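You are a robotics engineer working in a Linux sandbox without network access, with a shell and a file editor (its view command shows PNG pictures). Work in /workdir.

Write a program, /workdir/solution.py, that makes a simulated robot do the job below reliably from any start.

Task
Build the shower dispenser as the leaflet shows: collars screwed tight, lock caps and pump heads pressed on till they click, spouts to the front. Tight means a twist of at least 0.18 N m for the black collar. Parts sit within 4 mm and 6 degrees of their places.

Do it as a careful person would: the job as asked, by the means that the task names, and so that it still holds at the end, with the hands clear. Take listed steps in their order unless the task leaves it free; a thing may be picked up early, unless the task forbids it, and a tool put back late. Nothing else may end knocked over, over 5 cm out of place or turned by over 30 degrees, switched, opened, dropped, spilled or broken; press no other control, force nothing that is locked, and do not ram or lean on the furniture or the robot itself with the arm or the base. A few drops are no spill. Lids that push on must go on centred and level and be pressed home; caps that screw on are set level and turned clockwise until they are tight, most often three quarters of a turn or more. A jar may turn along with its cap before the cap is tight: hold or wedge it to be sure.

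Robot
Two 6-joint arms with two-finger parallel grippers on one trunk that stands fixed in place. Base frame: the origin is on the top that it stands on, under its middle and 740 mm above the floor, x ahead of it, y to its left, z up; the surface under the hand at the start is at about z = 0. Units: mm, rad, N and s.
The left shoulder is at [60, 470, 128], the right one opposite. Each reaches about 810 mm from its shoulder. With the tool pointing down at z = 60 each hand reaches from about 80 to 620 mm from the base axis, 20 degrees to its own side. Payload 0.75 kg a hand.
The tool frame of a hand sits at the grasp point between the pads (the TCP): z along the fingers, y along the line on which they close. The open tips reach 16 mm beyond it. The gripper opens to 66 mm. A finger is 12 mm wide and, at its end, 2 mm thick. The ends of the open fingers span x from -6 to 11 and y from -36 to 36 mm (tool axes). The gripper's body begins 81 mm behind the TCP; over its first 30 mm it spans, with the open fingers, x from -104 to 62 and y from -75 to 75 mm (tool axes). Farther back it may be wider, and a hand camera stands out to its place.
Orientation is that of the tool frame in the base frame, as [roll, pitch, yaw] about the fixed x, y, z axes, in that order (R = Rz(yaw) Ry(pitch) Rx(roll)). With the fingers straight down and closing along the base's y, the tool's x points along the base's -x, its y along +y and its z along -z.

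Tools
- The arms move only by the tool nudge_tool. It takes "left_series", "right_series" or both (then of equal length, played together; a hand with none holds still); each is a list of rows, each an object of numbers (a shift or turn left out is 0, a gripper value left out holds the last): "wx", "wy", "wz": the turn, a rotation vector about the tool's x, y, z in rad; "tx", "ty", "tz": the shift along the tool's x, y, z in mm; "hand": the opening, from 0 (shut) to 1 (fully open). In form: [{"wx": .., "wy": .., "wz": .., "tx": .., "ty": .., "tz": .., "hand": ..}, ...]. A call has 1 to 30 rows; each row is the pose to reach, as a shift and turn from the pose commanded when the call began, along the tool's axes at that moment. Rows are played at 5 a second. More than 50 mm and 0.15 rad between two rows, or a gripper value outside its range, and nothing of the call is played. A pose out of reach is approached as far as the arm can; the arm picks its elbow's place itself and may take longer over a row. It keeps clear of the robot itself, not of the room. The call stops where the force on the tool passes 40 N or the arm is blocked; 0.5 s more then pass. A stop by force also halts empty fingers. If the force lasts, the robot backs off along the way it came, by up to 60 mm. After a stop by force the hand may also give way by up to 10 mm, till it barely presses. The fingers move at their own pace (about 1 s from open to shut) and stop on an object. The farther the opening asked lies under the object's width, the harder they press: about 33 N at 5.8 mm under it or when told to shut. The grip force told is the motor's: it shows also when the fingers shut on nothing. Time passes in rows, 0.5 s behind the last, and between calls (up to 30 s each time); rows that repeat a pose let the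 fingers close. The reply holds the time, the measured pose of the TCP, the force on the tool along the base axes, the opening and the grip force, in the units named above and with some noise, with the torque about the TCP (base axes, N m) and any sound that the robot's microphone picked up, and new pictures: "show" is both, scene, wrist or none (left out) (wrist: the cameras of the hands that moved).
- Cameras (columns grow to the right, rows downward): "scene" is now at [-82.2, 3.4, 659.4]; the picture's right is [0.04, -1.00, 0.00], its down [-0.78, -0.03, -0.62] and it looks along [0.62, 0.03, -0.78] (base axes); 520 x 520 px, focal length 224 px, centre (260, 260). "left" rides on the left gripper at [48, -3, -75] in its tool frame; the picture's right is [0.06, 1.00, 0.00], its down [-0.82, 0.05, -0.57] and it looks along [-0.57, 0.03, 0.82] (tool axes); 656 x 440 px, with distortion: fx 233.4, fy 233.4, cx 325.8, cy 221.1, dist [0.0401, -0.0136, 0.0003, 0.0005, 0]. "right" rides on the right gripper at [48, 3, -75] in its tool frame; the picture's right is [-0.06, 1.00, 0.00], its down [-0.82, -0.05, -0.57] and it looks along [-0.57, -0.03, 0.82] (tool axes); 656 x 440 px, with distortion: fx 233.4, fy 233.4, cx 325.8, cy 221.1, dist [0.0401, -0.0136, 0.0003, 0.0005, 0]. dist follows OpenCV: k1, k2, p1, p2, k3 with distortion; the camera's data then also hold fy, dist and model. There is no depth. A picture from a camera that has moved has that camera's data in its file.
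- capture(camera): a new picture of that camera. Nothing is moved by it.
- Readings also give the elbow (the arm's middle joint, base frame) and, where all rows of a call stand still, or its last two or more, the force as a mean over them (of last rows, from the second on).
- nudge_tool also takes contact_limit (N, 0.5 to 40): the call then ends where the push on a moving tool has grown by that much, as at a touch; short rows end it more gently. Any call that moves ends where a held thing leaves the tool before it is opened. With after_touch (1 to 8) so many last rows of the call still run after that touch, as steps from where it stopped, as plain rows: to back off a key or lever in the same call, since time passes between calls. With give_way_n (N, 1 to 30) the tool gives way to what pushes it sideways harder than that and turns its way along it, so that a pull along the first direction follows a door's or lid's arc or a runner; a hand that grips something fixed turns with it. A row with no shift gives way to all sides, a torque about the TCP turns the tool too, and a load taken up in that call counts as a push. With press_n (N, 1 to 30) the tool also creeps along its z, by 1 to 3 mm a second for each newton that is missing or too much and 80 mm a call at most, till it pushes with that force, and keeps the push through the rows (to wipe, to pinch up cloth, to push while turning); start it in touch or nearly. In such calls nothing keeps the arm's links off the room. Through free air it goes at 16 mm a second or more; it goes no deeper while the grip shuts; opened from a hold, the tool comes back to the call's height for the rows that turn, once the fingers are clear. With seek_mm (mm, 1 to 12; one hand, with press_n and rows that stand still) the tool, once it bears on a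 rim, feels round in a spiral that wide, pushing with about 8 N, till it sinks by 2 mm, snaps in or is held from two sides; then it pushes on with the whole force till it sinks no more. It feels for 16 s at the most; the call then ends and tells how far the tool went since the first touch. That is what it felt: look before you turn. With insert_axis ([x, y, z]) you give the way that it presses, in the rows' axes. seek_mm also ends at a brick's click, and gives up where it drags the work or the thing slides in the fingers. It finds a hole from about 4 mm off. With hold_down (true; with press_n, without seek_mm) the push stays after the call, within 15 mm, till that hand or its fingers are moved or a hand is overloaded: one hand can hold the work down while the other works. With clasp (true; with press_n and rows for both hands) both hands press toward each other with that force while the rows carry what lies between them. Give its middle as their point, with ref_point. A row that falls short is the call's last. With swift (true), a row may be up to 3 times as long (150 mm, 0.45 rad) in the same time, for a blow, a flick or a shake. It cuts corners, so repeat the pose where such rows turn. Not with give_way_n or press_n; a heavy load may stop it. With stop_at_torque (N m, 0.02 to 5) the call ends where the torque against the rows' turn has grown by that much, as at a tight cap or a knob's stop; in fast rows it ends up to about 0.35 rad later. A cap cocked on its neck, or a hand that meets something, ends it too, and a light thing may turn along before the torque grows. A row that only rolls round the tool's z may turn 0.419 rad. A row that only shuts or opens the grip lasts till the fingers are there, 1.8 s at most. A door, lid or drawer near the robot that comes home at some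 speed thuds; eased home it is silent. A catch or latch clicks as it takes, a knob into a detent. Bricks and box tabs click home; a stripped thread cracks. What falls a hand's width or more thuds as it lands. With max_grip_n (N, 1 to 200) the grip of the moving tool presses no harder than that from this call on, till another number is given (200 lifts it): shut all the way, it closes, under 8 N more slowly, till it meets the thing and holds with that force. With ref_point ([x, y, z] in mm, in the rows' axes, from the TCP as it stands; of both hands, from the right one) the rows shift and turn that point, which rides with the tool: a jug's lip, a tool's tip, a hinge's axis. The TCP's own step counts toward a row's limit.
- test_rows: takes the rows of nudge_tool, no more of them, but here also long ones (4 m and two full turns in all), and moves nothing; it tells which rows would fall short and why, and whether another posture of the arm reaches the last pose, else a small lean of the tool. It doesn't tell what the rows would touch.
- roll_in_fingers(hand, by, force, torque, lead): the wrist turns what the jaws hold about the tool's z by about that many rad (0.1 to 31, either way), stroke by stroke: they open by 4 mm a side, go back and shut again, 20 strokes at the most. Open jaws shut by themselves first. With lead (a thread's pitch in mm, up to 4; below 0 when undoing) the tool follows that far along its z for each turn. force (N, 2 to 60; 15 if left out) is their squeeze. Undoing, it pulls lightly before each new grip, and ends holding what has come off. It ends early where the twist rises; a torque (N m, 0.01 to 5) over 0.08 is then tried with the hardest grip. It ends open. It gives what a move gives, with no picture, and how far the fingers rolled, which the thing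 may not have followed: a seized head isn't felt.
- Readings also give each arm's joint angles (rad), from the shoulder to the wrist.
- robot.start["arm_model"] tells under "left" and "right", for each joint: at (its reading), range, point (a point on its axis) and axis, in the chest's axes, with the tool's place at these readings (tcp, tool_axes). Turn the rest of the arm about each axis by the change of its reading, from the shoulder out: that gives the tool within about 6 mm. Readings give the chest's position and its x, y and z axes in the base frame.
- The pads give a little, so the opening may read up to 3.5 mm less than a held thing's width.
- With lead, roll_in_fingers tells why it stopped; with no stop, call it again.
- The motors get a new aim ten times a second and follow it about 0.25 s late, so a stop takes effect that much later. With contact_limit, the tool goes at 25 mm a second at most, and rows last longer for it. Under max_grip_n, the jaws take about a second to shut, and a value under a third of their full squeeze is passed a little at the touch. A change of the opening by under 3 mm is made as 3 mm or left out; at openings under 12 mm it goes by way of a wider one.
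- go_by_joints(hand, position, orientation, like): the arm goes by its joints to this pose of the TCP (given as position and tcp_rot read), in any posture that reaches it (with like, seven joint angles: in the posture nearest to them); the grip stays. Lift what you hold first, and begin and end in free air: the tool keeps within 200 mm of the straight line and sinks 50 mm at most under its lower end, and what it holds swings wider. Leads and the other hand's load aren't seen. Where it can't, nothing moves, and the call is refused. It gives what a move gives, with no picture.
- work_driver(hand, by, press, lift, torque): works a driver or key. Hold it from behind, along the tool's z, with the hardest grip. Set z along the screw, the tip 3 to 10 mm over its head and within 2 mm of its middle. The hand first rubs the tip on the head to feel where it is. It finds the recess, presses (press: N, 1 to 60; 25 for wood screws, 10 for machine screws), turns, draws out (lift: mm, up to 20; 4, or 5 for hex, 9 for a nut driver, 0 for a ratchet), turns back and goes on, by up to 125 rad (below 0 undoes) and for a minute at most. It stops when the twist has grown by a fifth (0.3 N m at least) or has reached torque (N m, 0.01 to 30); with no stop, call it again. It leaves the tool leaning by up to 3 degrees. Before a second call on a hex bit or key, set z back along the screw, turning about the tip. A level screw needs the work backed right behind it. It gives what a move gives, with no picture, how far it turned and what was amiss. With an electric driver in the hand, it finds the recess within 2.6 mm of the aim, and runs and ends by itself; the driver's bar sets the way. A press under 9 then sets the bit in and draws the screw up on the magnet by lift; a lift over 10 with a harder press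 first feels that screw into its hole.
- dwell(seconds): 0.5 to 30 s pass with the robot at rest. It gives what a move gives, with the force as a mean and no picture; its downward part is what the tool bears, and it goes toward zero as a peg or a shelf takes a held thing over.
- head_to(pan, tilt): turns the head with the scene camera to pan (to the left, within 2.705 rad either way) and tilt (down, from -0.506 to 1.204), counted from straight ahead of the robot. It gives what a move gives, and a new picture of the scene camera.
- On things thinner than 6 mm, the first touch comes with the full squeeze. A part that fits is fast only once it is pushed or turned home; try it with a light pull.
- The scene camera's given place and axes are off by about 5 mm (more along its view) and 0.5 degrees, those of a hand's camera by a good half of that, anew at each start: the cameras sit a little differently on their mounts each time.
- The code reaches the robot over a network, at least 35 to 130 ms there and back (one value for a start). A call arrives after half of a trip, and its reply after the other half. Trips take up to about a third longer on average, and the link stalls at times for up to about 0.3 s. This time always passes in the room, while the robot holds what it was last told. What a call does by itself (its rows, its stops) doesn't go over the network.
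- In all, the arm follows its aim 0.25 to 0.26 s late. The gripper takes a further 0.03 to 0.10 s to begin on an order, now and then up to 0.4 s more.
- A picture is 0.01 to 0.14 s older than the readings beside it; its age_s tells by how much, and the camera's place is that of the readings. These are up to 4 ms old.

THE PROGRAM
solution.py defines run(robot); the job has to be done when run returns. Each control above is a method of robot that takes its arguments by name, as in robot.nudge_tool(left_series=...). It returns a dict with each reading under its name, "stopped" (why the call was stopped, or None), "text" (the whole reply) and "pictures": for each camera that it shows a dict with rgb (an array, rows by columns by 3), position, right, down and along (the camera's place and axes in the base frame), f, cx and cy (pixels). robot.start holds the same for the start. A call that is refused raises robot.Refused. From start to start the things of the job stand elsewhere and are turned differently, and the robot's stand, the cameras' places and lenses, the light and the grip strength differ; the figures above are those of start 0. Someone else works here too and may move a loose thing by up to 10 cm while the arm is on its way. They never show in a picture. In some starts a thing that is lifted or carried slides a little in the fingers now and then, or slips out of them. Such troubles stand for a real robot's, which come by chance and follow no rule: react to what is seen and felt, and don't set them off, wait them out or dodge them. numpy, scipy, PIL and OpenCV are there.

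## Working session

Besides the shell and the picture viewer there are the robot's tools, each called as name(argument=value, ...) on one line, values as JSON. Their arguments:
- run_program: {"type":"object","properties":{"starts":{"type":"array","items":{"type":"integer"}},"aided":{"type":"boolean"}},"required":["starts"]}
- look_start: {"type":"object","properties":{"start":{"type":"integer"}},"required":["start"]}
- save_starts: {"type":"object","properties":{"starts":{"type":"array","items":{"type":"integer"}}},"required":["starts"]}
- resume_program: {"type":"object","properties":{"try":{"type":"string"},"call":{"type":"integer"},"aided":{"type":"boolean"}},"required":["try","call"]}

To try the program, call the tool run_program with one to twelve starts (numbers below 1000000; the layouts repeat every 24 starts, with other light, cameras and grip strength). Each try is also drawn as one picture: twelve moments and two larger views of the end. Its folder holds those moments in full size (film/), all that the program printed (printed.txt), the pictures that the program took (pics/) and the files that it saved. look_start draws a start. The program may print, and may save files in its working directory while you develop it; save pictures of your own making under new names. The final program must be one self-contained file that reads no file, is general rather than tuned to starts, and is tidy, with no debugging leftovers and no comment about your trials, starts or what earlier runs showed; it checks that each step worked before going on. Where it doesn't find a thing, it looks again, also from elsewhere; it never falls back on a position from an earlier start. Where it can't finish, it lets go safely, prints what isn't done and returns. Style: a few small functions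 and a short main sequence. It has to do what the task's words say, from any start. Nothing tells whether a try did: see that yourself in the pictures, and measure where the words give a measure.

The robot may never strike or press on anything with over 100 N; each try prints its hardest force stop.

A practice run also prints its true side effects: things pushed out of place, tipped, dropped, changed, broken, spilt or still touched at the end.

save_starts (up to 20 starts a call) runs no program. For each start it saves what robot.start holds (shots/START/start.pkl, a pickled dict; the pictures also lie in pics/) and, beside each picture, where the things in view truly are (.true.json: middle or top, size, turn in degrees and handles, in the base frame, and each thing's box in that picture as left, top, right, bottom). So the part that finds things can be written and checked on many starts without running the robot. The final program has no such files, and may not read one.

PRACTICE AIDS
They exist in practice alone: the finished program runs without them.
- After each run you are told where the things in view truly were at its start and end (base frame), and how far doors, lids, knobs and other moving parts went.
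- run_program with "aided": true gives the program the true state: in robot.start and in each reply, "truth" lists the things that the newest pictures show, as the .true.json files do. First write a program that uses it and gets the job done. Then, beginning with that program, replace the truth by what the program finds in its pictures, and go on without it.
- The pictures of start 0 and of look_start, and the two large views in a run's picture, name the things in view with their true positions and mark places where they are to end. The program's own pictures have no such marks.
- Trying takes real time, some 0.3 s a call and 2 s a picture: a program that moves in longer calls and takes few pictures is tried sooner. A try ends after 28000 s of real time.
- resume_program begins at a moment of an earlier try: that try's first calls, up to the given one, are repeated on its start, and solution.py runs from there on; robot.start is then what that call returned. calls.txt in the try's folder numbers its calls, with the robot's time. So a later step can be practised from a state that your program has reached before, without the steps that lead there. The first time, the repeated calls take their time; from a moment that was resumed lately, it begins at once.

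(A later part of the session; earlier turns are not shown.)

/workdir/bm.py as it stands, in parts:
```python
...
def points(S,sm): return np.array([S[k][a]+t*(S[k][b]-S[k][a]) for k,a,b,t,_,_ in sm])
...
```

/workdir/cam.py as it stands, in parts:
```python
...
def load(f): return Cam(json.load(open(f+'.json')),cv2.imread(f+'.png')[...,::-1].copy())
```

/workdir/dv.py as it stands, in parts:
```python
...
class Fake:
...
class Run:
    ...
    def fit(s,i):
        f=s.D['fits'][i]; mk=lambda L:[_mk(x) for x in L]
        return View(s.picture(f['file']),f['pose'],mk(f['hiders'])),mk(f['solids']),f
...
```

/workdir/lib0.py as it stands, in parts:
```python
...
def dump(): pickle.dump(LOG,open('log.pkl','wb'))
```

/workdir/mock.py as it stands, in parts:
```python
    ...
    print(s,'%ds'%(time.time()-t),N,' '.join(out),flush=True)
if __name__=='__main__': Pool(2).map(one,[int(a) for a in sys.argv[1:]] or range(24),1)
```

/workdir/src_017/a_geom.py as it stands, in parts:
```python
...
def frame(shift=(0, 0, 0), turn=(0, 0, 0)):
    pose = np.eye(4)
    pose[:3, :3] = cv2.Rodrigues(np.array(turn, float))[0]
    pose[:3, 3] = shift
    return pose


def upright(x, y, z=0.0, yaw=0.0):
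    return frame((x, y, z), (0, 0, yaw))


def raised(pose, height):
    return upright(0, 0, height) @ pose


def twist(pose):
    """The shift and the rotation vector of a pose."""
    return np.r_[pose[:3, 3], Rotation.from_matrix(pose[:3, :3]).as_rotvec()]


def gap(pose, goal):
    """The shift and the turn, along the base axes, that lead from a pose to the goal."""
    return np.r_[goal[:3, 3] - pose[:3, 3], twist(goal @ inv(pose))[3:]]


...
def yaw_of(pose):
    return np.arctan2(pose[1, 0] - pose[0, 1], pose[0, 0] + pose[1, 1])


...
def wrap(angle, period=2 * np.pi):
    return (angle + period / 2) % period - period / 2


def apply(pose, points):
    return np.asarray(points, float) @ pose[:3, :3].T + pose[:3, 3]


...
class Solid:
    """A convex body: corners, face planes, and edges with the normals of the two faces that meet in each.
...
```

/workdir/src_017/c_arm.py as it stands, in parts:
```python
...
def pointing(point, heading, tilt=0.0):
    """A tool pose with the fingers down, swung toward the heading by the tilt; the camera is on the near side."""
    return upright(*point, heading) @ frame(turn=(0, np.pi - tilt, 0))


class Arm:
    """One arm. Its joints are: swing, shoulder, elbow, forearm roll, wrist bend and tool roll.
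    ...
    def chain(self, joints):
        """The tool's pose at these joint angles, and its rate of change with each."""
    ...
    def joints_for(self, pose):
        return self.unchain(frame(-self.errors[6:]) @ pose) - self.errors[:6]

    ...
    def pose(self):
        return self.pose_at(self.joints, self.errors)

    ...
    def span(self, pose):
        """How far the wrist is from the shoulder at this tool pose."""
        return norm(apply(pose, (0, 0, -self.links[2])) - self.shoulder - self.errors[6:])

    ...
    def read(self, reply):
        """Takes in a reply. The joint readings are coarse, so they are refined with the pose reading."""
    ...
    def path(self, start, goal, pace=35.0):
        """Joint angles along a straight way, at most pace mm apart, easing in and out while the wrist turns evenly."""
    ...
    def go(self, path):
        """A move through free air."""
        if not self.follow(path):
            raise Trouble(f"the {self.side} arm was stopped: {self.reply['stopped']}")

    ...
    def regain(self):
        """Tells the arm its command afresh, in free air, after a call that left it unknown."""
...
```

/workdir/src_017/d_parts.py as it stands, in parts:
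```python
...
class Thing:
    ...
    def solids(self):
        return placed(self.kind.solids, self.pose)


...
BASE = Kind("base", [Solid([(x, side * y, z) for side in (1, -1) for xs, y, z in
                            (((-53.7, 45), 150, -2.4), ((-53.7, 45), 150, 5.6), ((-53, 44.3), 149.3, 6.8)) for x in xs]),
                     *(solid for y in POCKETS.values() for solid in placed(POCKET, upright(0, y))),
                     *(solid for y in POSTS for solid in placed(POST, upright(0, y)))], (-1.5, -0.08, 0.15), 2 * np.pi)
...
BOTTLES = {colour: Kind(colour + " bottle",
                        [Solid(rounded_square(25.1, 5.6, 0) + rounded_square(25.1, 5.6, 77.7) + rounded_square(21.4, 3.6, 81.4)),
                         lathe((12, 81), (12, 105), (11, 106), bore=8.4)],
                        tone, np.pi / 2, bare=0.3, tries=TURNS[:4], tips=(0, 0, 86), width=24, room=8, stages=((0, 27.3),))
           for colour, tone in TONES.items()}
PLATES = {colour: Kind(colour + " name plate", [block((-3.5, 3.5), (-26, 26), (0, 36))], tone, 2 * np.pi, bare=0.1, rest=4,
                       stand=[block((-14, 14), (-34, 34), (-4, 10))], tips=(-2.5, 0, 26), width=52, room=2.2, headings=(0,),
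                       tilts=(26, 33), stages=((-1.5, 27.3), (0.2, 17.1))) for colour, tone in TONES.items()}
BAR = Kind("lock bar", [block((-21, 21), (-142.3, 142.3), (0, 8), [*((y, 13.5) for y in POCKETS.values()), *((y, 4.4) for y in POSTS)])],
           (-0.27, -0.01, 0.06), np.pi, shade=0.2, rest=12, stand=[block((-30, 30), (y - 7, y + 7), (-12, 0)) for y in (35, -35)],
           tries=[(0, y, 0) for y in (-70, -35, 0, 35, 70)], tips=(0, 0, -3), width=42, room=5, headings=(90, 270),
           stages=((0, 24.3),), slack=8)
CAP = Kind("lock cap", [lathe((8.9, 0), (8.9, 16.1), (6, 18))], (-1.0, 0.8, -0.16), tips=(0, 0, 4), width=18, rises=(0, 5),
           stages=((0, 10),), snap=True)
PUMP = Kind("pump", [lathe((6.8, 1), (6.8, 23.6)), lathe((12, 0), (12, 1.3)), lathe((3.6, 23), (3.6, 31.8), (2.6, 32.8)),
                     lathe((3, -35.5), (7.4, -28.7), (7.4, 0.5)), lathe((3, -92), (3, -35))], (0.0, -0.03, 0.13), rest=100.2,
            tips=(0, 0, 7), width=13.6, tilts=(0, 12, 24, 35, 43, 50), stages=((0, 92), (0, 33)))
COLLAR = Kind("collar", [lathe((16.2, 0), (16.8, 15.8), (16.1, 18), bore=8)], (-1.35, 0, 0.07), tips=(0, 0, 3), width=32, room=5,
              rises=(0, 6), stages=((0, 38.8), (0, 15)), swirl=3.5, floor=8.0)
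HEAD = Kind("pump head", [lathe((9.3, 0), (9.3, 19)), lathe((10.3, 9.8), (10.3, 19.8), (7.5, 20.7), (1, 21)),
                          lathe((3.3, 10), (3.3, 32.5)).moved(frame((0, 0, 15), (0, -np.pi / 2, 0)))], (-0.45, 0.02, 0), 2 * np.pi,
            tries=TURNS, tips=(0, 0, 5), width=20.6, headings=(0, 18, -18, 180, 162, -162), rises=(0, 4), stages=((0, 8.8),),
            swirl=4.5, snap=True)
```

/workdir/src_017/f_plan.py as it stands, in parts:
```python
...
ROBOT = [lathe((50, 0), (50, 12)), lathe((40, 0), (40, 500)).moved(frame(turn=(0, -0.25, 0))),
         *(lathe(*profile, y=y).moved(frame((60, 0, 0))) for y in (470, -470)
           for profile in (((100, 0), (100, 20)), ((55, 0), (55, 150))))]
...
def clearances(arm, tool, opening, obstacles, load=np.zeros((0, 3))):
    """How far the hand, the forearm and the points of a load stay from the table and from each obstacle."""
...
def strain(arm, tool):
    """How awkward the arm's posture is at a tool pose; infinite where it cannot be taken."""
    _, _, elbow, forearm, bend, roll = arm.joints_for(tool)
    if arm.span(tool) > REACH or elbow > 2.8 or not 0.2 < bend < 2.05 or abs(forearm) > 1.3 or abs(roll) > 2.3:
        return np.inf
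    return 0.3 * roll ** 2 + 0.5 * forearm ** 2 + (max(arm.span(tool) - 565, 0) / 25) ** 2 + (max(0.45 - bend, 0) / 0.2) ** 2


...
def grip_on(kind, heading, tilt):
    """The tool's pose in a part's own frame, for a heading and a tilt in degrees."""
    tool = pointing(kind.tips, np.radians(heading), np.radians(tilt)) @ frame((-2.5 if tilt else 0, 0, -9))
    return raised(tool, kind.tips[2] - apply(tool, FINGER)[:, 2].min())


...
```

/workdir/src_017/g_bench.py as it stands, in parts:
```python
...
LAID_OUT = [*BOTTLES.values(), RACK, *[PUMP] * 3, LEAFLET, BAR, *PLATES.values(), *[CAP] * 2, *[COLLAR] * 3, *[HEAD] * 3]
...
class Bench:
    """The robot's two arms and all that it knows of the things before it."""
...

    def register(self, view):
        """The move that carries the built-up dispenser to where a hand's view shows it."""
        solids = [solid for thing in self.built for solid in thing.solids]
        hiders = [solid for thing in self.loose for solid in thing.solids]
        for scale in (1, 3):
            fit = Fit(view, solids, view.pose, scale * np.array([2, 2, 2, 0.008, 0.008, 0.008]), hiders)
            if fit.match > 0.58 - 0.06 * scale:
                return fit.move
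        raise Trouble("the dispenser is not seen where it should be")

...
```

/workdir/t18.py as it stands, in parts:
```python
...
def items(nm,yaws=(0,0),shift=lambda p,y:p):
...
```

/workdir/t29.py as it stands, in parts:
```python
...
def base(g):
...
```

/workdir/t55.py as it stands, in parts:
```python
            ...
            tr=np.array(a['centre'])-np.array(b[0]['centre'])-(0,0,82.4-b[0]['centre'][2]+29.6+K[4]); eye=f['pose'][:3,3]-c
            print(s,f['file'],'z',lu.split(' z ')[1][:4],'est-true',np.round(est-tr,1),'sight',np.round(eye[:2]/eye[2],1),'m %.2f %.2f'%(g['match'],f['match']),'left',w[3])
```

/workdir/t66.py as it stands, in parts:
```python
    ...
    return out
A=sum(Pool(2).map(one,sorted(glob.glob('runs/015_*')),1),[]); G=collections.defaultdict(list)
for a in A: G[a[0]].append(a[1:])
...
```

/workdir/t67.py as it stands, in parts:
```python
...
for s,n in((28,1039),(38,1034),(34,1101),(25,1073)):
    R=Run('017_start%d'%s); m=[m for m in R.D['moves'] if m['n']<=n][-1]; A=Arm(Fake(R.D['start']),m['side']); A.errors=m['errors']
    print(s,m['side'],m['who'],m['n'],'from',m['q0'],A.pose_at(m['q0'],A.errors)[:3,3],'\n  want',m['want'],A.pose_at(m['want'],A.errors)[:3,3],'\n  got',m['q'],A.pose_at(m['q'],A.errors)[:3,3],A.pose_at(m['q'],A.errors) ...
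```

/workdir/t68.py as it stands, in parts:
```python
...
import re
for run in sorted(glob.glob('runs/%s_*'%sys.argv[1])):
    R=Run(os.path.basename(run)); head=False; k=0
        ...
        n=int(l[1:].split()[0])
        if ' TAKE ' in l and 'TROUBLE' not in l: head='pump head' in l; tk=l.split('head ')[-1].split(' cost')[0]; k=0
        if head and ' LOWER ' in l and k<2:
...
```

```bash
cd /workdir && export OMP_NUM_THREADS=1 OPENBLAS_NUM_THREADS=1; cat > t69.py <<'E'
# collect in-hand cases with truth (first line-up view after each take): pose in view frame
from dv import *
def pose_of(S,kind):
    A,B=kind.solids,S; a=np.vstack([s.points for s in A]); b=np.vstack([s.points for s in B])
    r=Rotation.align_vectors(b-b.mean(0),a-a.mean(0))[0]; return frame(b.mean(0)-r.apply(a.mean(0)),r.as_rotvec())
def kind_of(raw):
    for k in [HEAD,COLLAR,CAP,PUMP,BAR,*PLATES.values(),*BOTTLES.values()]:
        if len(k.solids)==len(raw) and all(len(s.points)==len(x[0]) and abs(norm(s.points-s.points.mean(0))-norm(x[0]-x[0].mean(0)))<.05*norm(s.points-s.points.mean(0)) for s,x in zip(k.solids,raw)): return k
if __name__=='__main__':
  out=[]
  for run in sorted(glob.glob('runs/015_*')+glob.glob('runs/017_*')):
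    R=Run(os.path.basename(run)); F=R.D['fits']; st=int(run.split('start')[1])%24
    th=[t for c in('scene','left','right') for t in json.load(open(f'shots/{st}/pics/000_{c}.true.json'))['things']]
    P=max([t['centre'] for t in th if 'tube' in t['name']],key=lambda p:p[1]); B=upright(P[0]-99.7,P[1]+244)
    prior=None
    for i,f in enumerate(F):
        if f['who']=='in_hand<take' and F[i-1]['who']!='in_hand<take': 
            K=kind_of(f['solids']); v,S,_=R.fit(i); prior=K and (K,inv(v.pose)@pose_of(S,K),i); n=0
        if prior and f['who'].startswith('register') and F[i-1]['who'].startswith('in_hand') and n<2:
            K=prior[0]; n+=1; base=pose_of(dv_mk(f['solids'][:len(BASE.solids)]),BASE) if 0 else pose_of(R.fit(i)[1][:len(BASE.solids)],BASE)
            W=f['move']@base@inv(B)   # true world -> view frame
            v,S,g=R.fit(i-2); cur=pose_of(S,K); T=[t for t in R.rep[f['file']].get('truth',[]) if K.name.split()[-1] in t['name'].split()[-1]]
            if not T: continue
            t=min(T,key=lambda t:norm(apply(W,t['centre'])-cur[:3,3]-(0,0,9)))
            out.append(dict(run=os.path.basename(run),i=i-2,take=prior[2],n=n,kind=K.name,grasp=v.pose@prior[1],cur=cur,near=g['move']@cur,far=F[i-1]['move']@cur,mn=g['match'],mf=F[i-1]['match'],W=W,t=t,cam=v.pose,pivot=g['pivot']))
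  pickle.dump(out,open('hand.pkl','wb'))
  for o in out:
    if o['kind']=='pump head' and o['n']==1:
        tr=apply(o['W'],o['t']['centre']); d=tr-o['cam'][:3,3]; d/=norm(d); y=o['pivot'][:3,1]; e=np.cross(y,d)
        f=lambda k:'%s %4.1f %4.1f'%(k,*((apply(o[k],(-11.1,0,10.5))-tr)@np.c_[d,e]))
        print(o['run'][2:].replace('_start',':'),o['i'],'el %d'%(57.3*np.arcsin(-d[2])),f('grasp'),f('cur'),f('near'),f('far'),'m %.2f %.2f'%(o['mn'],o['mf']))
E
python3 t69.py
```

```text
5:1 812 el 67 grasp  3.7 -1.2 cur  2.3 -1.8 near  1.4 -1.1 far -0.2 -0.9 m 0.44 0.65
5:13 391 el 54 grasp  5.3 -0.1 cur  3.9 -1.2 near  3.0 -0.2 far  0.5 -0.0 m 0.45 0.54
5:13 415 el 64 grasp  0.3 -0.9 cur  1.3 -0.9 near  0.0 -0.7 far -0.8 -0.0 m 0.61 0.71
5:13 433 el 65 grasp  1.0 -0.5 cur  1.0 -0.8 near  1.1  0.1 far -0.2  0.1 m 0.54 0.61
5:2 424 el 55 grasp -1.5  1.6 cur -0.6  1.2 near  0.1  1.8 far  0.9  1.7 m 0.44 0.42
5:2 452 el 67 grasp  1.0  0.3 cur  1.5 -0.5 near  0.2 -0.1 far -2.9 -0.5 m 0.43 0.62
5:2 471 el 81 grasp  1.9 -1.6 cur  1.5 -1.4 near  1.8 -1.5 far -1.1 -0.7 m 0.59 0.60
5:5 438 el 79 grasp  3.8  0.5 cur  3.4  0.7 near  2.6  1.0 far  2.2  0.9 m 0.47 0.54
7:25 471 el 65 grasp  4.6 -0.4 cur  4.4 -1.1 near  3.8 -1.2 far -1.1 -0.3 m 0.54 0.64
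7:25 502 el 57 grasp  3.3 -2.4 cur  3.7 -2.7 near  3.1 -1.8 far  2.9 -1.9 m 0.57 0.60
7:25 522 el 66 grasp  4.6 -0.6 cur  5.2 -1.6 near  4.8 -1.5 far -1.2 -0.4 m 0.60 0.56
7:27 388 el 66 grasp  0.2 -0.2 cur  1.0 -0.3 near  1.1  0.5 far -2.2  0.7 m 0.51 0.59
7:27 412 el 43 grasp  3.0 -1.2 cur  3.0 -0.8 near  3.0 -0.5 far  6.9 -3.2 m 0.45 0.61
7:27 594 el 67 grasp  1.8 -1.3 cur  1.8 -2.2 near  2.5 -1.9 far -3.0 -0.9 m 0.55 0.71
7:28 450 el 68 grasp  1.9 -1.3 cur  1.7 -1.8 near  2.2 -1.8 far -2.1 -0.8 m 0.57 0.72
7:28 502 el 80 grasp  0.7 -1.2 cur  0.1 -1.7 near -0.7 -1.0 far -0.9 -1.0 m 0.70 0.67
7:32 408 el 54 grasp  2.0 -0.3 cur  3.4 -0.8 near  1.9  0.3 far  2.0  0.1 m 0.46 0.49
7:32 426 el 44 grasp  1.7 -1.4 cur  1.9 -1.1 near  2.0 -0.6 far  5.8 -3.6 m 0.48 0.53
7:32 448 el 67 grasp  2.7  1.5 cur  0.6  0.6 near -0.9  1.0 far -1.1  0.9 m 0.79 0.80
7:34 530 el 65 grasp  1.7 -1.1 cur  3.7 -1.7 near  2.4 -1.7 far  1.7 -1.5 m 0.58 0.51
7:34 624 el 64 grasp  2.8 -1.6 cur  2.9 -2.6 near  2.0 -2.9 far  0.3 -2.5 m 0.51 0.57
7:34 668 el 67 grasp  0.8 -2.3 cur  2.0 -2.9 near  1.9 -3.1 far -3.7 -2.0 m 0.58 0.63
7:38 418 el 55 grasp  0.1 -0.0 cur  1.0 -0.8 near  1.3 -0.8 far  4.1 -1.5 m 0.74 0.69
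7:38 451 el 65 grasp -1.1  0.5 cur -0.6 -0.1 near -1.4  0.1 far -3.8  1.3 m 0.69 0.71
7:43 480 el 69 grasp  1.8 -3.1 cur  2.2 -3.4 near  2.2 -2.8 far  0.3 -2.6 m 0.53 0.62
7:43 511 el 69 grasp  1.0 -2.4 cur  1.0 -2.4 near  0.8 -2.4 far -3.3 -1.4 m 0.59 0.71
7:43 530 el 76 grasp  2.2 -3.3 cur  2.4 -3.0 near  1.1 -2.7 far  1.0 -2.7 m 0.59 0.56
7:46 401 el 56 grasp -1.2 -0.5 cur -0.6 -0.7 near -0.9  0.2 far -3.2  0.4 m 0.54 0.68
7:46 433 el 56 grasp  1.7 -0.8 cur  3.0 -1.6 near  2.9 -1.4 far  1.0 -0.7 m 0.44 0.51
7:46 452 el 63 grasp  5.3 -0.1 cur  5.2 -0.3 near  4.8 -0.3 far -1.0  0.6 m 0.61 0.65
```

```bash
cd /workdir && for s in 25 27 28 32 34 38 43 46; do echo -n "$s: "; grep -E "LOCATE (lock cap|collar|pump head) \(" runs/017_start$s/dev.txt | sed -E 's/.*LOCATE (lock |pump )?(..)[a-z]* \([-0-9.]+ [-0-9.]+ ([-0-9.]+).*/\2\3/' | tr '\n' ' '; echo; done; cat st.py | head -30; python3 st.py 017 | tail -22
```

```text
25: ca-0.2 ca-0.6 co-1.0 co0.2 co0.8 he-3.6 he-0.4 he-1.0 he-1.2 he-3.4 he-3.2 
27: ca-0.8 ca0.4 co1.0 co2.0 co2.8 he-1.6 he-2.0 he-0.4 he-0.1 he0.7 he-0.3 he0.0 he-0.8 he-1.1 he-1.6 
28: ca0.6 ca1.0 co-0.3 co1.1 co1.9 co2.0 he-1.9 he-1.6 
32: ca-0.2 ca2.1 co1.9 co2.9 co4.2 he-2.3 he0.1 he-1.2 he-1.7 
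34: ca0.1 ca-0.1 co-1.1 co0.4 co0.6 co0.7 he-1.2 he-1.8 he-1.5 he-1.2 
38: ca0.4 ca0.3 co-0.9 co-0.1 co-1.3 he-1.9 he-2.2 
43: ca0.1 ca-0.0 ca0.1 co-0.8 co2.2 co2.8 he-2.5 he-2.8 he-1.4 he-1.3 he-2.3 he-1.7 he-1.0 he0.5 
46: ca-1.5 ca0.1 co-0.4 co-1.0 co-1.1 co2.7 co0.8 he-1.3 he-2.1 he-1.2 he-4.5 he-0.5 
import sys,glob,re,collections
S=collections.defaultdict(list)
for d in sorted(glob.glob('runs/%s_start*'%sys.argv[1])):
    n=0; lefts=[]
    for l in open(d+'/dev.txt'):
        if ' LINE_UP ' in l and 'TROUBLE' not in l: m=re.search(r'LINE_UP (.*) z ([\d.]+)',l); key=m[1].split()[-1],m[2]; n+=1
        if ' LOWER ' in l: lefts.append(l.split()[3])
        if ' PASS_RIM ' in l:
            if n: S[key].append('%d%s'%(n,'' if 'True' in l else 'X')+('(%s:%s)'%(d.split('start')[1],','.join(lefts[:3])) if n>1 and len(sys.argv)>2 else ''))
            n=0; lefts=[]
for k,v in S.items(): print(*k,'n',len(v),'retries:',' '.join(x for x in v if x!='1'))
bottle 31.8 n 24 retries: 
plate 31.8 n 24 retries: 
plate 21.6 n 24 retries: 2 2 2 6 2 2 2
bar 28.8 n 8 retries: 
cap 14.5 n 16 retries: 2
pump 96.5 n 24 retries: 2
pump 37.5 n 24 retries: 
collar 43.3 n 24 retries: 
collar 19.5 n 24 retries: 8 4 2 2 3 2 2 2 3 2 3 2
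head 13.3 n 22 retries: 8X 3 5 3 8X 3 7 4 3
head 8.5 n 7 retries: 8X 3
plate 8.5 n 6 retries: 
bottle 8.5 n 2 retries: 
collar 8.5 n 1 retries: 
```

```bash
cd /workdir && export OMP_NUM_THREADS=1 OPENBLAS_NUM_THREADS=1; cat > t70.py <<'E'
from dv import *
import re
for run in sorted(glob.glob('runs/%s_*'%sys.argv[1])):
    R=Run(os.path.basename(run)); k=0
    for l in open(run+'/dev.txt'):
        if not l.startswith('['): continue
        n=int(l[1:].split()[0])
        if ' TAKE collar' in l: print('\n'+run.split('start')[1],n,l.split('collar ')[-1].split(' cost')[0].replace('tilt ',''),end=': '); k=0
        if ' LINE_UP collar z 19.5' in l: n0=n
        if ' LOWER ' in l and ' rim 15 ' in l and k<3:
            k+=1; s=''
            for c in (n0,n):
                T=R.D['calls'][c-1][2].get('truth',[]); P=[t['centre'] for t in T if 'bottle' in t['name']]; Hs=[t for t in T if 'collar' in t['name'] and 116<t['centre'][2]<145]
                if Hs and P:
                    h=np.array(Hs[0]['centre']); p=min(P,key=lambda p:norm(h[:2]-p[:2])); s+='(%d %d %d)'%tuple(h-p-(0,0,56))
            print(l.split('LOWER ')[1].split(' rim')[0],s,end=' | ')
        if ' TURN_DOWN ' in l: w=l.split('TURN_DOWN ')[1]; print('T',w.split()[0],'h',w.split(' h ')[-1].split()[0],w.split()[-1],end='')
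E
python3 t70.py 017
```

```text
25 478 left 24: 14.1 (0 0 21)(2 -1 16) | 14.4 (-1 0 21)(0 -2 16) | 14.1 (-1 2 22)(2 0 16) | T 12.84 h 4.6 3.7
25 687 right 24: 7.0 (-1 -1 18)(-1 -2 6) | T 12.81 h 4.5 1.4
25 815 right 0: 15.0 (0 -1 20)(0 0 15) | 16.0 (1 1 19)(0 2 16) | 16.3 (1 1 18)(1 2 16) | T 12.80 h 3.6 3.8
27 504 right 35: 6.7 (-1 -2 21)(-1 -3 7) | T 12.91 h 5.5 5.1
27 636 right 24: 7.4 (-2 -1 19)(-1 -2 8) | T 13.02 h 6.7 5.5
27 764 right 12: 7.7 (0 0 20)(-1 0 7) | T 13.07 h 7.5 2.6
28 569 right 12: 7.5 (-1 -1 18)(0 0 6) | T 12.89 h 8.2 3.3
28 702 right 0: 9.0 (0 1 18)(0 0 9) | T 12.89 h 5.6 0.2
28 821 right 0: 18.1 (1 1 17)(1 1 15) | 8.4 (0 0 20)(-1 -1 9) | T 13.18 h 8.1 3.0
32 517 right 35: 7.1 (-2 -1 19)(-2 1 8) | T 13.16 h 6.3 -1.4
32 646 right 24: 15.4 (1 -1 21)(3 2 16) | 8.0 (0 -1 21)(-1 -2 8) | T 12.93 h 8.4 0.2
32 793 right 12: 15.7 (0 1 18)(2 2 15) | 16.0 (1 0 19)(3 3 15) | 6.1 (0 0 20)(0 1 6) | T 13.23 h 11.2 3.5
34 711 right 12: 6.3 (0 1 20)(0 -1 6) | T 13.09 h 2.7 4.0
34 842 right 0: 9.1 (-1 -1 22)(-2 -1 10) | T 12.86 h 6.2 0.3
34 970 right 0: 16.0 (1 0 19)(2 -1 16) | 6.9 (0 0 20)(0 -1 7) | T 12.76 h 5.2 0.5
38 568 right 24: 8.1 (-1 -1 21)(-2 -2 9) | T 12.88 h 7.1 1.8
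38 688 right 0: 15.3 (0 -1 18)(0 -1 16) | 9.2 (0 0 19)(0 -1 10) | T 12.86 h 6.0 2.4
38 821 right 0: 17.4 (1 0 17)(1 0 15) | 9.4 (0 -2 21)(0 -2 10) | T 12.86 h 5.9 1.5
43 496 left 35: 14.6 (0 0 21)(4 -2 16) | 14.7 (1 0 20)(4 -2 15) | 4.8 (-1 1 20)(-1 1 6) | T 12.80 h 5.9 3.2
43 650 right 24: 16.2 (1 2 18)(4 5 15) | 5.6 (1 2 21)(0 0 5) | T 12.90 h 8.0 2.4
43 801 right 12: 16.6 (1 1 18)(3 3 16) | 15.0 (2 1 20)(4 1 16) | 6.3 (0 -2 19)(-1 -2 7) | T 12.84 h 3.1 -1.0
46 463 right 0: 
46 493 left 0: 4.1 (1 -1 18)(0 0 3) | T 12.84 h 4.2 -1.1
46 616 right 24: 7.1 (-1 -1 18)(0 -1 7) | T 12.89 h 3.5 3.8
46 748 right 12: 14.0 (-1 -2 20)(2 1 16) | 8.0 (-1 -1 21)(0 -3 10) | T 12.94 h 4.5 1.0
```

```bash
cd /workdir && export OMP_NUM_THREADS=1 OPENBLAS_NUM_THREADS=1; cat >> dv.py <<'E'
def bench_at(R,n):
    c,name,d=[s for s in R.D['snaps'] if s[0]<=n][-1]
    b=Bench(Fake(R.D['start'])); K={k.name:k for k in [BASE,*LAID_OUT]}; things=[Thing(K[m],p,s,u) for m,p,s,u,_ in d['things']]; stacks={}
    for t,x in zip(things,d['things']):
        if x[4]: t.stack=stacks.setdefault(tuple(x[4]),[things[i] for i in x[4]])
    i,j=d['n']; b.built,b.fixed,b.loose=things[:i],things[i:i+j],things[i+j:]; b.stands={K[k]:[Solid(p) for p in v] for k,v in d['stands'].items()}
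    for a,x in zip(b.arms,d['arms']): a.__dict__.update(x); a.load=None if x['load'] is None else things[x['load']]; a.read(R.D['calls'][c-1][2])
    return b
E
cat > t71.py <<'E'
from dv import *
for s,n,name,off in((28,336,'lock bar',upright(0,0,87.7)),(43,140,'green name plate',upright(-34.4,80,6))):
    R=Run('017_start%d'%s); b=bench_at(R,n); p=[t for t in b.loose if t.kind.name==name][0]; k=p.kind
    print(s,p.pose[:3,3],57.3*yaw_of(p.pose),p.sure,[(t.kind.name,t.pose[:2,3].round().tolist(),t.sure) for t in b.loose+b.fixed if t is not p and norm(gap(t.pose,p.pose)[:2])<140])
    for a in b.arms:
        for tilt in k.tilts:
            for h in k.headings:
                g=grip_on(k,h,tilt); o=[strain(a,raised(T@g,z)) for T in(p.pose,b.built[0].pose@off,b.built[0].pose@off@upright(0,0,0,np.pi)) for z in(0,k.lift)]
                if o[0]<np.inf or a.span(p.pose@g)<620 and h==k.headings[0]: print('  ',a.side,tilt,h,np.array(o),round(a.span(p.pose@g)),a.joints_for(p.pose@g)[3:],clearances(a,p.pose@g,k.opening,b.solids(p,True)).min().round(1))
E
python3 t71.py; ./lg 017_start28 "TAKE|LOCATE" 300 360 5 150; ./lg 017_start43 "TAKE|LOCATE" 130 170 5 150
```

```text
28 [308.41 105.41  10.69] -0.5006444156333246 True []
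   left -12 90 [inf inf inf inf inf inf] 432 [-0.15  0.84 -2.4 ] 7.7
   left -12 270 [0.08 0.08  inf  inf  inf  inf] 505 [0.14 1.34 0.48] -1.3
   left 0 90 [inf inf inf inf inf inf] 468 [ 0.02  1.08 -2.57] 7.7
   left 0 270 [0.1 0.1 inf inf inf inf] 468 [0.02 1.08 0.57] 7.7
   left 12 90 [inf inf inf inf inf inf] 501 [ 0.14  1.33 -2.66] 7.6
   left 12 270 [0.17 0.16  inf  inf  inf  inf] 436 [-0.15  0.85  0.73] 7.6
   left 24 90 [inf inf inf inf inf inf] 534 [ 0.23  1.59 -2.7 ] 4.6
   left 24 270 [0.42 0.36  inf  inf  inf  inf] 402 [-0.45  0.65  1.03] 7.5
   left 35 90 [ inf  inf  inf  inf 1.41  inf] 562 [ 0.31  1.83 -2.7 ] -6.4
   left 35 270 [1.05 0.83 1.41  inf  inf  inf] 374 [-0.88  0.56  1.48] 7.5
   right 12 90 [ inf  inf 0.28 0.26  inf  inf] 603 [ 0.07  1.49 -0.55] 7.6
   right 24 90 [0.16 0.2  0.49 0.44  inf  inf] 565 [ 0.21  1.03 -0.68] 4.6
   right 35 90 [0.34 0.3  0.89 0.77  inf  inf] 532 [ 0.44  0.74 -0.9 ] -6.4
43 [460.37  56.19   4.06] 9.949492125064104 False [('leaflet', [570.0, -17.0], True)]
   left 26 0 [0.63 0.59 0.89 0.79  inf  inf] 543 [ 0.47  1.15 -1.32] -6.4
   left 33 0 [0.83 0.76 1.22 1.07  inf  inf] 531 [ 0.63  1.09 -1.45] -14.9
   right 26 0 [inf inf inf inf inf inf] 602 [-0.29  1.32  0.87] -6.4
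   right 33 0 [1.12 1.58  inf  inf  inf  inf] 586 [-0.43  1.11  1.01] -14.9
[308 640] TAKE purple name plate right tilt 26 cost 8.7 w 50.9
[336 688] LOCATE lock bar (285.6 87.4 14.1 | 0.1 0.0 -0.3) [(189, 0.56)]
[342 725] LOCATE lock bar (222.4 147.5 12.4 | -0.1 -0.0 -0.5) [(191, 0.97), (192, 0.97), (193, 0.97)]
[352 742] TAKE lock bar right tilt 24 cost 6.1 w 41.4
[145 364] LOCATE green name plate (324.8 289.1 3.8 | -0.0 -0.0 2.0) [(75, 0.69), (76, 0.67), (77, 0.62), (78, 0.7)]
[147 371] LOCATE green name plate (324.4 289.4 3.6 | -0.0 -0.0 -0.1) [(88, 0.84), (89, 0.93), (90, 0.53), (91, 0.84)]
[153 383] TAKE green name plate left tilt 26 cost 10.2 w 51.0
```

```bash
cd /workdir && export OMP_NUM_THREADS=1 OPENBLAS_NUM_THREADS=1; grep -l -E "slip|leaves|left the|no longer" runs/*/dev.txt runs/*/printed.txt 2>/dev/null | tr '\n' ' '; echo; grep -h -E "STOP" runs/*/dev.txt | grep -v "force on the tool" | cut -c1-190 | head -8; ls runs | wc -l; python3 - <<'E'
import pickle,numpy as np,collections
G=collections.defaultdict(list);N=collections.defaultdict(list)
for r in pickle.load(open('l1.pkl','rb')): (N if r['neg'] else G)[r['kind'].split()[-1]].append(r['m'])
for k in G: print(k,len(G[k]),np.round(np.sort(G[k])[:5],2),np.round(np.median(G[k]),2),'neg',np.round(np.sort(N[k])[-3:],2))
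E
```

```text
runs/009_start1/dev.txt runs/011_start1/dev.txt runs/011_start3/dev.txt runs/009_start1/printed.txt 
[39 136] STOP nudge_tool stopped in row 8 (left hand): the held thing left the tool; the commanded pose is now the measured one
[232 474] STOP nudge_tool stopped in row 22 (left hand): the held thing left the tool; the commanded pose is now the measured one
[222 474] STOP nudge_tool stopped in row 26 (left hand): the held thing left the tool; the commanded pose is now the measured one
[254 2174] STOP nudge_tool stopped in row 3 (right hand): it sank and bears again, or is held from two sides; the commanded pose is now the measured one
44
bottle 99 [0.64 0.71 0.71 0.71 0.72] 0.83 neg []
plate 65 [0.5  0.53 0.55 0.55 0.55] 0.88 neg [0.57 0.66 0.81]
bar 21 [0.83 0.9  0.91 0.92 0.92] 0.96 neg []
cap 27 [0.66 0.66 0.7  0.71 0.72] 0.73 neg [0. 0. 0.]
pump 42 [0.46 0.5  0.55 0.56 0.6 ] 0.71 neg []
collar 43 [0.58 0.68 0.68 0.69 0.7 ] 0.73 neg [0.35 0.42 0.54]
head 27 [0.35 0.4  0.45 0.46 0.47] 0.56 neg [0.45 0.45 0.5 ]
```

```bash
cd /workdir && for r in 009_start1 011_start1 011_start3; do echo "== $r"; grep -n -B4 -A3 "held thing left" runs/$r/dev.txt | grep -v -E "KEY|TEXT" | cut -c1-150 | head -9; done
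```

```text
== 009_start1
110:[39 136] STOP nudge_tool stopped in row 8 (left hand): the held thing left the tool; the commanded pose is now the measured one
113:[39 136] TAKE TROUBLE the left arm was stopped: stopped in row 8 (left hand): the held thing left the tool; the commanded pose is now the measured
114-[39 136] Traceback (most recent call last):
115-  File "solution.py", line 1136, in run
116-    try: _run(Proxy(robot))
--
130-    arm.go(arm.plumb(arm.pose, kind.stages[0]))
131-    ~~~~~~^^^^^^^^^^^^^^^^^^^^^^^^^^^^^^^^^^^^^
132-  File "solution.py", line 431, in go
== 011_start1
82-[220 436] MOVE_PART 
83-[223 448] LOCATE lock bar (232.2 334.5 12.4 | -0.1 -0.1 0.2) [(118, 0.94), (119, 0.35), (120, 0.94), (121, 0.38)]
84-[225 455] LOCATE lock bar (232.5 334.1 13.4 | -0.1 -0.2 0.1) [(122, 0.99), (123, 0.88), (124, 0.18), (125, 0.98)]
85-[231 468] TAKE lock bar left tilt 0 cost 3.2 w 41.6
86:[232 474] STOP nudge_tool stopped in row 22 (left hand): the held thing left the tool; the commanded pose is now the measured one
88-[232 474] MOVE_PART TROUBLE the lock bar slipped out of the fingers
89-[237 480] RECOVER 
90-[237 480] TAKE lock bar None
== 011_start3
88-[207 433] MOVE_PART 
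89-[210 444] LOCATE lock bar (244.5 340.1 12.4 | 0.1 -0.1 -0.0) [(111, 0.76), (112, 0.97), (113, 0.04), (114, 0.5)]
90-[212 450] LOCATE lock bar (244.6 340.7 14.5 | 0.4 -0.0 -0.1) [(115, 0.09), (116, 0.98), (117, 0.98), (118, 0.97)]
91-[221 468] TAKE lock bar left tilt 0 cost 3.2 w 41.6
92:[222 474] STOP nudge_tool stopped in row 26 (left hand): the held thing left the tool; the commanded pose is now the measured one
94-[222 474] MOVE_PART TROUBLE the lock bar slipped out of the fingers
95-[227 481] RECOVER 
96-[227 481] TAKE lock bar None
```

```bash
cd /workdir && cat build.py | head -20; cat > x_body.py <<'E'
import pickle
def run(robot):
    b = Bench(robot); arm = b.arms[1]; out = []
    arm.regain(); arm.go(arm.path(arm.pose, pointing(np.array([280, -330, 150.0]), 0.6)))
    origin = inv(arm.chain(arm.aim)[0])
    for centre, bears in (((60, -470), (0.8, 0.0)), ((0, 0), (-0.4, -1.0))):
        for bear in bears:
            for tilt in (-24, -12, 0, 12, 24):
                for head in (0, 45, 90, 135, -90, -135) if bear in (0.8, -0.4) else (0, 90, -90):
                    for z in (12, 57) if head in (0, 90) else (12,):
                        P = []
                        for r in np.arange(260, 70, -8.0):
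                            p = np.array([centre[0] + r * np.cos(bear), centre[1] + r * np.sin(bear), z]); az = np.arctan2(p[1] + 470, p[0] - 60)
                            P.append(pointing(p, az + np.radians(head), np.radians(tilt)))
                        rows = [dict(zip(("tx", "ty", "tz", "wx", "wy", "wz"), twist(origin @ T).tolist())) for T in P]
                        try: rep = robot.test_rows(right_series=rows); txt = rep["text"]
                        except robot.Refused as e: txt = "REFUSED " + str(e)
                        out.append((centre, bear, tilt, head, z, P, txt))
    pickle.dump(out, open("body.pkl", "wb")); print(out[0][-1][:600])
E
python3 build.py x_body.py nohooks
```

```text
# build.py [extra.py|-] [nohooks]
import sys,glob
s=''.join(open(f).read() for f in sorted(glob.glob('/workdir/src/[a-y]_*.py')))
if len(sys.argv)>1 and sys.argv[1]!='-': s+='\n\n'+open(sys.argv[1]).read()
if len(sys.argv)<3: s+=open('/workdir/src/z_hooks.py').read()
compile(s,'solution.py','exec'); open('/workdir/solution.py','w').write(s); print(len(s.splitlines()),'lines')
1349 lines
```

run_program(starts=[0], aided=true)

```text
start 0: the program ran to its end; ended at 18 s after 132 calls; force stops 0; side effects: none; picture: runs/018_start0/film.png
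truly, at the start (base frame, mm): green dispenser bottle middle [473.0, 272.0, 53.0], turned -88.0 degrees; green name plate middle [319.0, 238.0, 22.0], turned -90.0 degrees; dip tube pump middle [434.0, -244.0, 71.0], turned -90.0 degrees; orange dispenser bottle middle [445.0, -16.0, 53.0], turned -125.0 degrees; orange name plate middle [319.0, 362.0, 22.0], turned -90.0 degrees; dip tube pump middle [434.0, -300.0, 71.0], turned -90.0 degrees; purple dispenser bottle middle [465.0, 151.0, 53.0], turned -81.0 degrees; purple name plate middle [319.0, 300.0, 22.0], turned -90.0 degrees; dip tube pump middle [434.0, -356.0, 71.0], turned -90.0 degrees; lock bar middle [239.0, 291.0, 16.0], turned -92.0 degrees; black collar middle [349.0, -251.0, 9.0], turned -113.0 degrees; pump head middle [146.0, -110.0, 11.0], turned -54.0 degrees; black collar middle [343.0, -327.0, 9.0], turned -87.0 degrees; pump head middle [161.0, -169.0, 11.0], turned -74.0 degrees; black collar middle [331.0, -413.0, 9.0], turned -141.0 degrees; pump head middle [127.0, -353.0, 11.0], turned -145.0 degrees
truly, at the end (base frame, mm): green dispenser bottle middle [473.0, 272.0, 53.0], turned -88.0 degrees; green name plate middle [319.0, 238.0, 22.0], turned -90.0 degrees; dip tube pump middle [434.0, -244.0, 71.0], turned -90.0 degrees; orange dispenser bottle middle [445.0, -16.0, 53.0], turned -125.0 degrees; orange name plate middle [319.0, 362.0, 22.0], turned -90.0 degrees; dip tube pump middle [434.0, -300.0, 71.0], turned -90.0 degrees; purple dispenser bottle middle [465.0, 151.0, 53.0], turned -81.0 degrees; purple name plate middle [319.0, 300.0, 22.0], turned -90.0 degrees; dip tube pump middle [434.0, -356.0, 71.0], turned -90.0 degrees; lock bar middle [239.0, 291.0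, 16.0], turned -92.0 degrees; black collar middle [349.0, -251.0, 9.0], turned -113.0 degrees; pump head middle [146.0, -110.0, 11.0], turned -54.0 degrees; black collar middle [343.0, -327.0, 9.0], turned -87.0 degrees; pump head middle [161.0, -169.0, 11.0], turned -74.0 degrees; black collar middle [331.0, -413.0, 9.0], turned -141.0 degrees; pump head middle [127.0, -353.0, 11.0], turned -145.0 degrees
right hand would fall short: row 20, 21, 22, 23, 24 (row 20: the arm would meet the robot's body; short by 10.0 mm and 0.0 rad; no clear posture reaches the last pose from here)
```

```bash
cd /workdir && export OMP_NUM_THREADS=1 OPENBLAS_NUM_THREADS=1; cat > t72.py <<'E'
from dv import *
import re,collections
O=pickle.load(open('runs/018_start0/body.pkl','rb')); A=Arm(Fake(pickle.load(open('shots/0/start.pkl','rb'))),'right'); T=collections.defaultdict(list); why=collections.Counter()
for c,bear,tilt,head,z,P,txt in O:
    m=re.search(r'\(row (\d+): ([^;]*);',txt)
    n=int(m[1]) if m else 25; why[m[2] if m else txt[:40]]+=1
    mine=next((i+1 for i,p in enumerate(P) if strain(A,p)==np.inf or clearances(A,p,32,ROBOT)[1:].min()<.3),25)
    T[(c,bear,z,head)].append('%3d%s/%3d'%(268-8*n,'b' if m and 'body' in m[2] else ' ' if not m else '?',268-8*mine))
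for k,v in T.items(): print(str(k).ljust(30),*v)
print(why)
E
python3 t72.py
```

```text
((60, -470), 0.8, 12, 0)       108b/108 116b/108 164b/124 188b/140 204b/180
((60, -470), 0.8, 57, 0)       124b/ 84 116b/108 124b/124 124b/140 148b/156
((60, -470), 0.8, 12, 45)      140b/124 156b/124 164b/124 172b/148 196b/164
((60, -470), 0.8, 12, 90)      180b/132 180b/132 172b/132 180b/132 188b/212
((60, -470), 0.8, 57, 90)      164b/132 164b/132 164b/132 164b/132 164b/140
((60, -470), 0.8, 12, 135)     196b/164 180b/148 172b/260 156b/260 148b/260
((60, -470), 0.8, 12, -90)     180b/132 180b/132 172b/132 180b/132 180b/212
((60, -470), 0.8, 12, -135)    196b/164 172b/148 164b/260 148b/260 140b/260
((60, -470), 0.0, 12, 0)       108b/108 124b/108 156b/124 180b/140 196b/180
((60, -470), 0.0, 57, 0)       124b/ 84 116b/108 124b/124 124b/140 148b/156
((60, -470), 0.0, 12, 90)      180b/132 180b/132 180b/132 180b/132 180b/212
((60, -470), 0.0, 57, 90)      156b/132 156b/132 156b/132 164b/132 164b/140
((60, -470), 0.0, 12, -90)     180b/132 180b/132 180b/132 180b/132 180b/212
((0, 0), -0.4, 12, 0)          108b/100 108b/100 108b/100 100b/ 92 100b/ 84
((0, 0), -0.4, 57, 0)           92b/ 92  92b/ 84  84b/ 84  84b/ 84  84b/ 76
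((0, 0), -0.4, 12, 45)         108b/124 108b/116  84b/108  76b/100  68 / 76
((0, 0), -0.4, 12, 90)         180b/180 156b/156 116b/132  84b/108  68 / 76
((0, 0), -0.4, 57, 90)         156b/172 132b/148 100b/124  68 / 92  68 / 68
((0, 0), -0.4, 12, 135)        148b/116 148b/108 148?/260 148?/260 148?/260
((0, 0), -0.4, 12, -90)         68 / 68  68 / 76  84b/ 92 100b/108 116b/132
((0, 0), -0.4, 12, -135)        68 / 68  68 / 76  76b/260  84b/260 108b/260
((0, 0), -1.0, 12, 0)          108b/132  92b/116  84b/ 92  68 / 84  68 / 76
((0, 0), -1.0, 57, 0)           92b/124  68 /108  68 / 84  68 / 68  68 / 68
((0, 0), -1.0, 12, 90)         124b/132 116b/116 108b/100 100b/ 84  92b/ 76
((0, 0), -1.0, 57, 90)         100b/124  92b/108  84b/ 84  76b/ 76  84b/ 76
((0, 0), -1.0, 12, -90)         92b/ 68 100b/ 68 100b/100 116b/116 124b/132
Counter({"the arm would meet the robot's body": 113, 'every row is in reach': 14, 'joint 6 at its end (1 is at the shoulder)': 3})
```

```bash
cd /workdir && export OMP_NUM_THREADS=1 OPENBLAS_NUM_THREADS=1; cat > t73.py <<'E'
from dv import *
for s in range(24):
    th={}
    for c in('scene','left','right'):
        for t in json.load(open(f'shots/{s}/pics/000_{c}.true.json'))['things']: th[(t['name'],*t['centre'])]=t
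    o=[]
    for t in th.values():
        p=np.array(t['centre'][:2],float); a=np.radians(t['yaw'])
        if 'head' in t['name']: p=p-11.1*np.array([np.sin(a),-np.cos(a)])
        for y in(470,-470):
            d=p-(60,y)
            if norm(d)<205: o.append('%s r%d'%(t['name'].split()[-1],norm(d))+(' rel %d'%(57.3*wrap(a+np.pi/2-np.arctan2(d[1],d[0]),np.pi)) if 'head' in t['name'] else ''))
    if o: print(s,o)
E
python3 t73.py; for s in 25 27 28 32 34 38 43 46; do echo -n "$s: "; grep -E "LOCATE (lock cap) \(" runs/017_start$s/dev.txt | sed -E 's/.*cap \(([-0-9.]+ [-0-9.]+).*/\1;/' | tr '\n' ' '; done
```

```text
0 ['head r130 rel 69']
2 ['head r145 rel -7']
3 ['head r186 rel -46']
4 ['head r137 rel -77']
5 ['head r194 rel 73', 'head r149 rel -19']
6 ['head r165 rel -8']
10 ['head r174 rel -8']
11 ['head r200 rel -28']
13 ['head r183 rel -57']
14 ['head r138 rel 65']
15 ['head r169 rel -85']
16 ['head r143 rel -56', 'head r181 rel -10']
19 ['head r203 rel -14']
20 ['bottle r189', 'head r192 rel -54']
21 ['head r166 rel -69']
25: 170.0 54.0; 226.4 -27.8; 27: 239.9 -28.5; 207.4 -94.0; 28: 240.7 -281.8; 257.6 -324.9; 32: 202.8 84.4; 299.8 -156.3; 34: 211.0 -135.5; 243.5 -205.5; 38: 173.6 -188.8; 146.9 -247.8; 43: 249.0 23.2; 196.9 -1.4; 196.6 -1.7; 46: 197.0 12.5; 156.8 -66.0; 
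```

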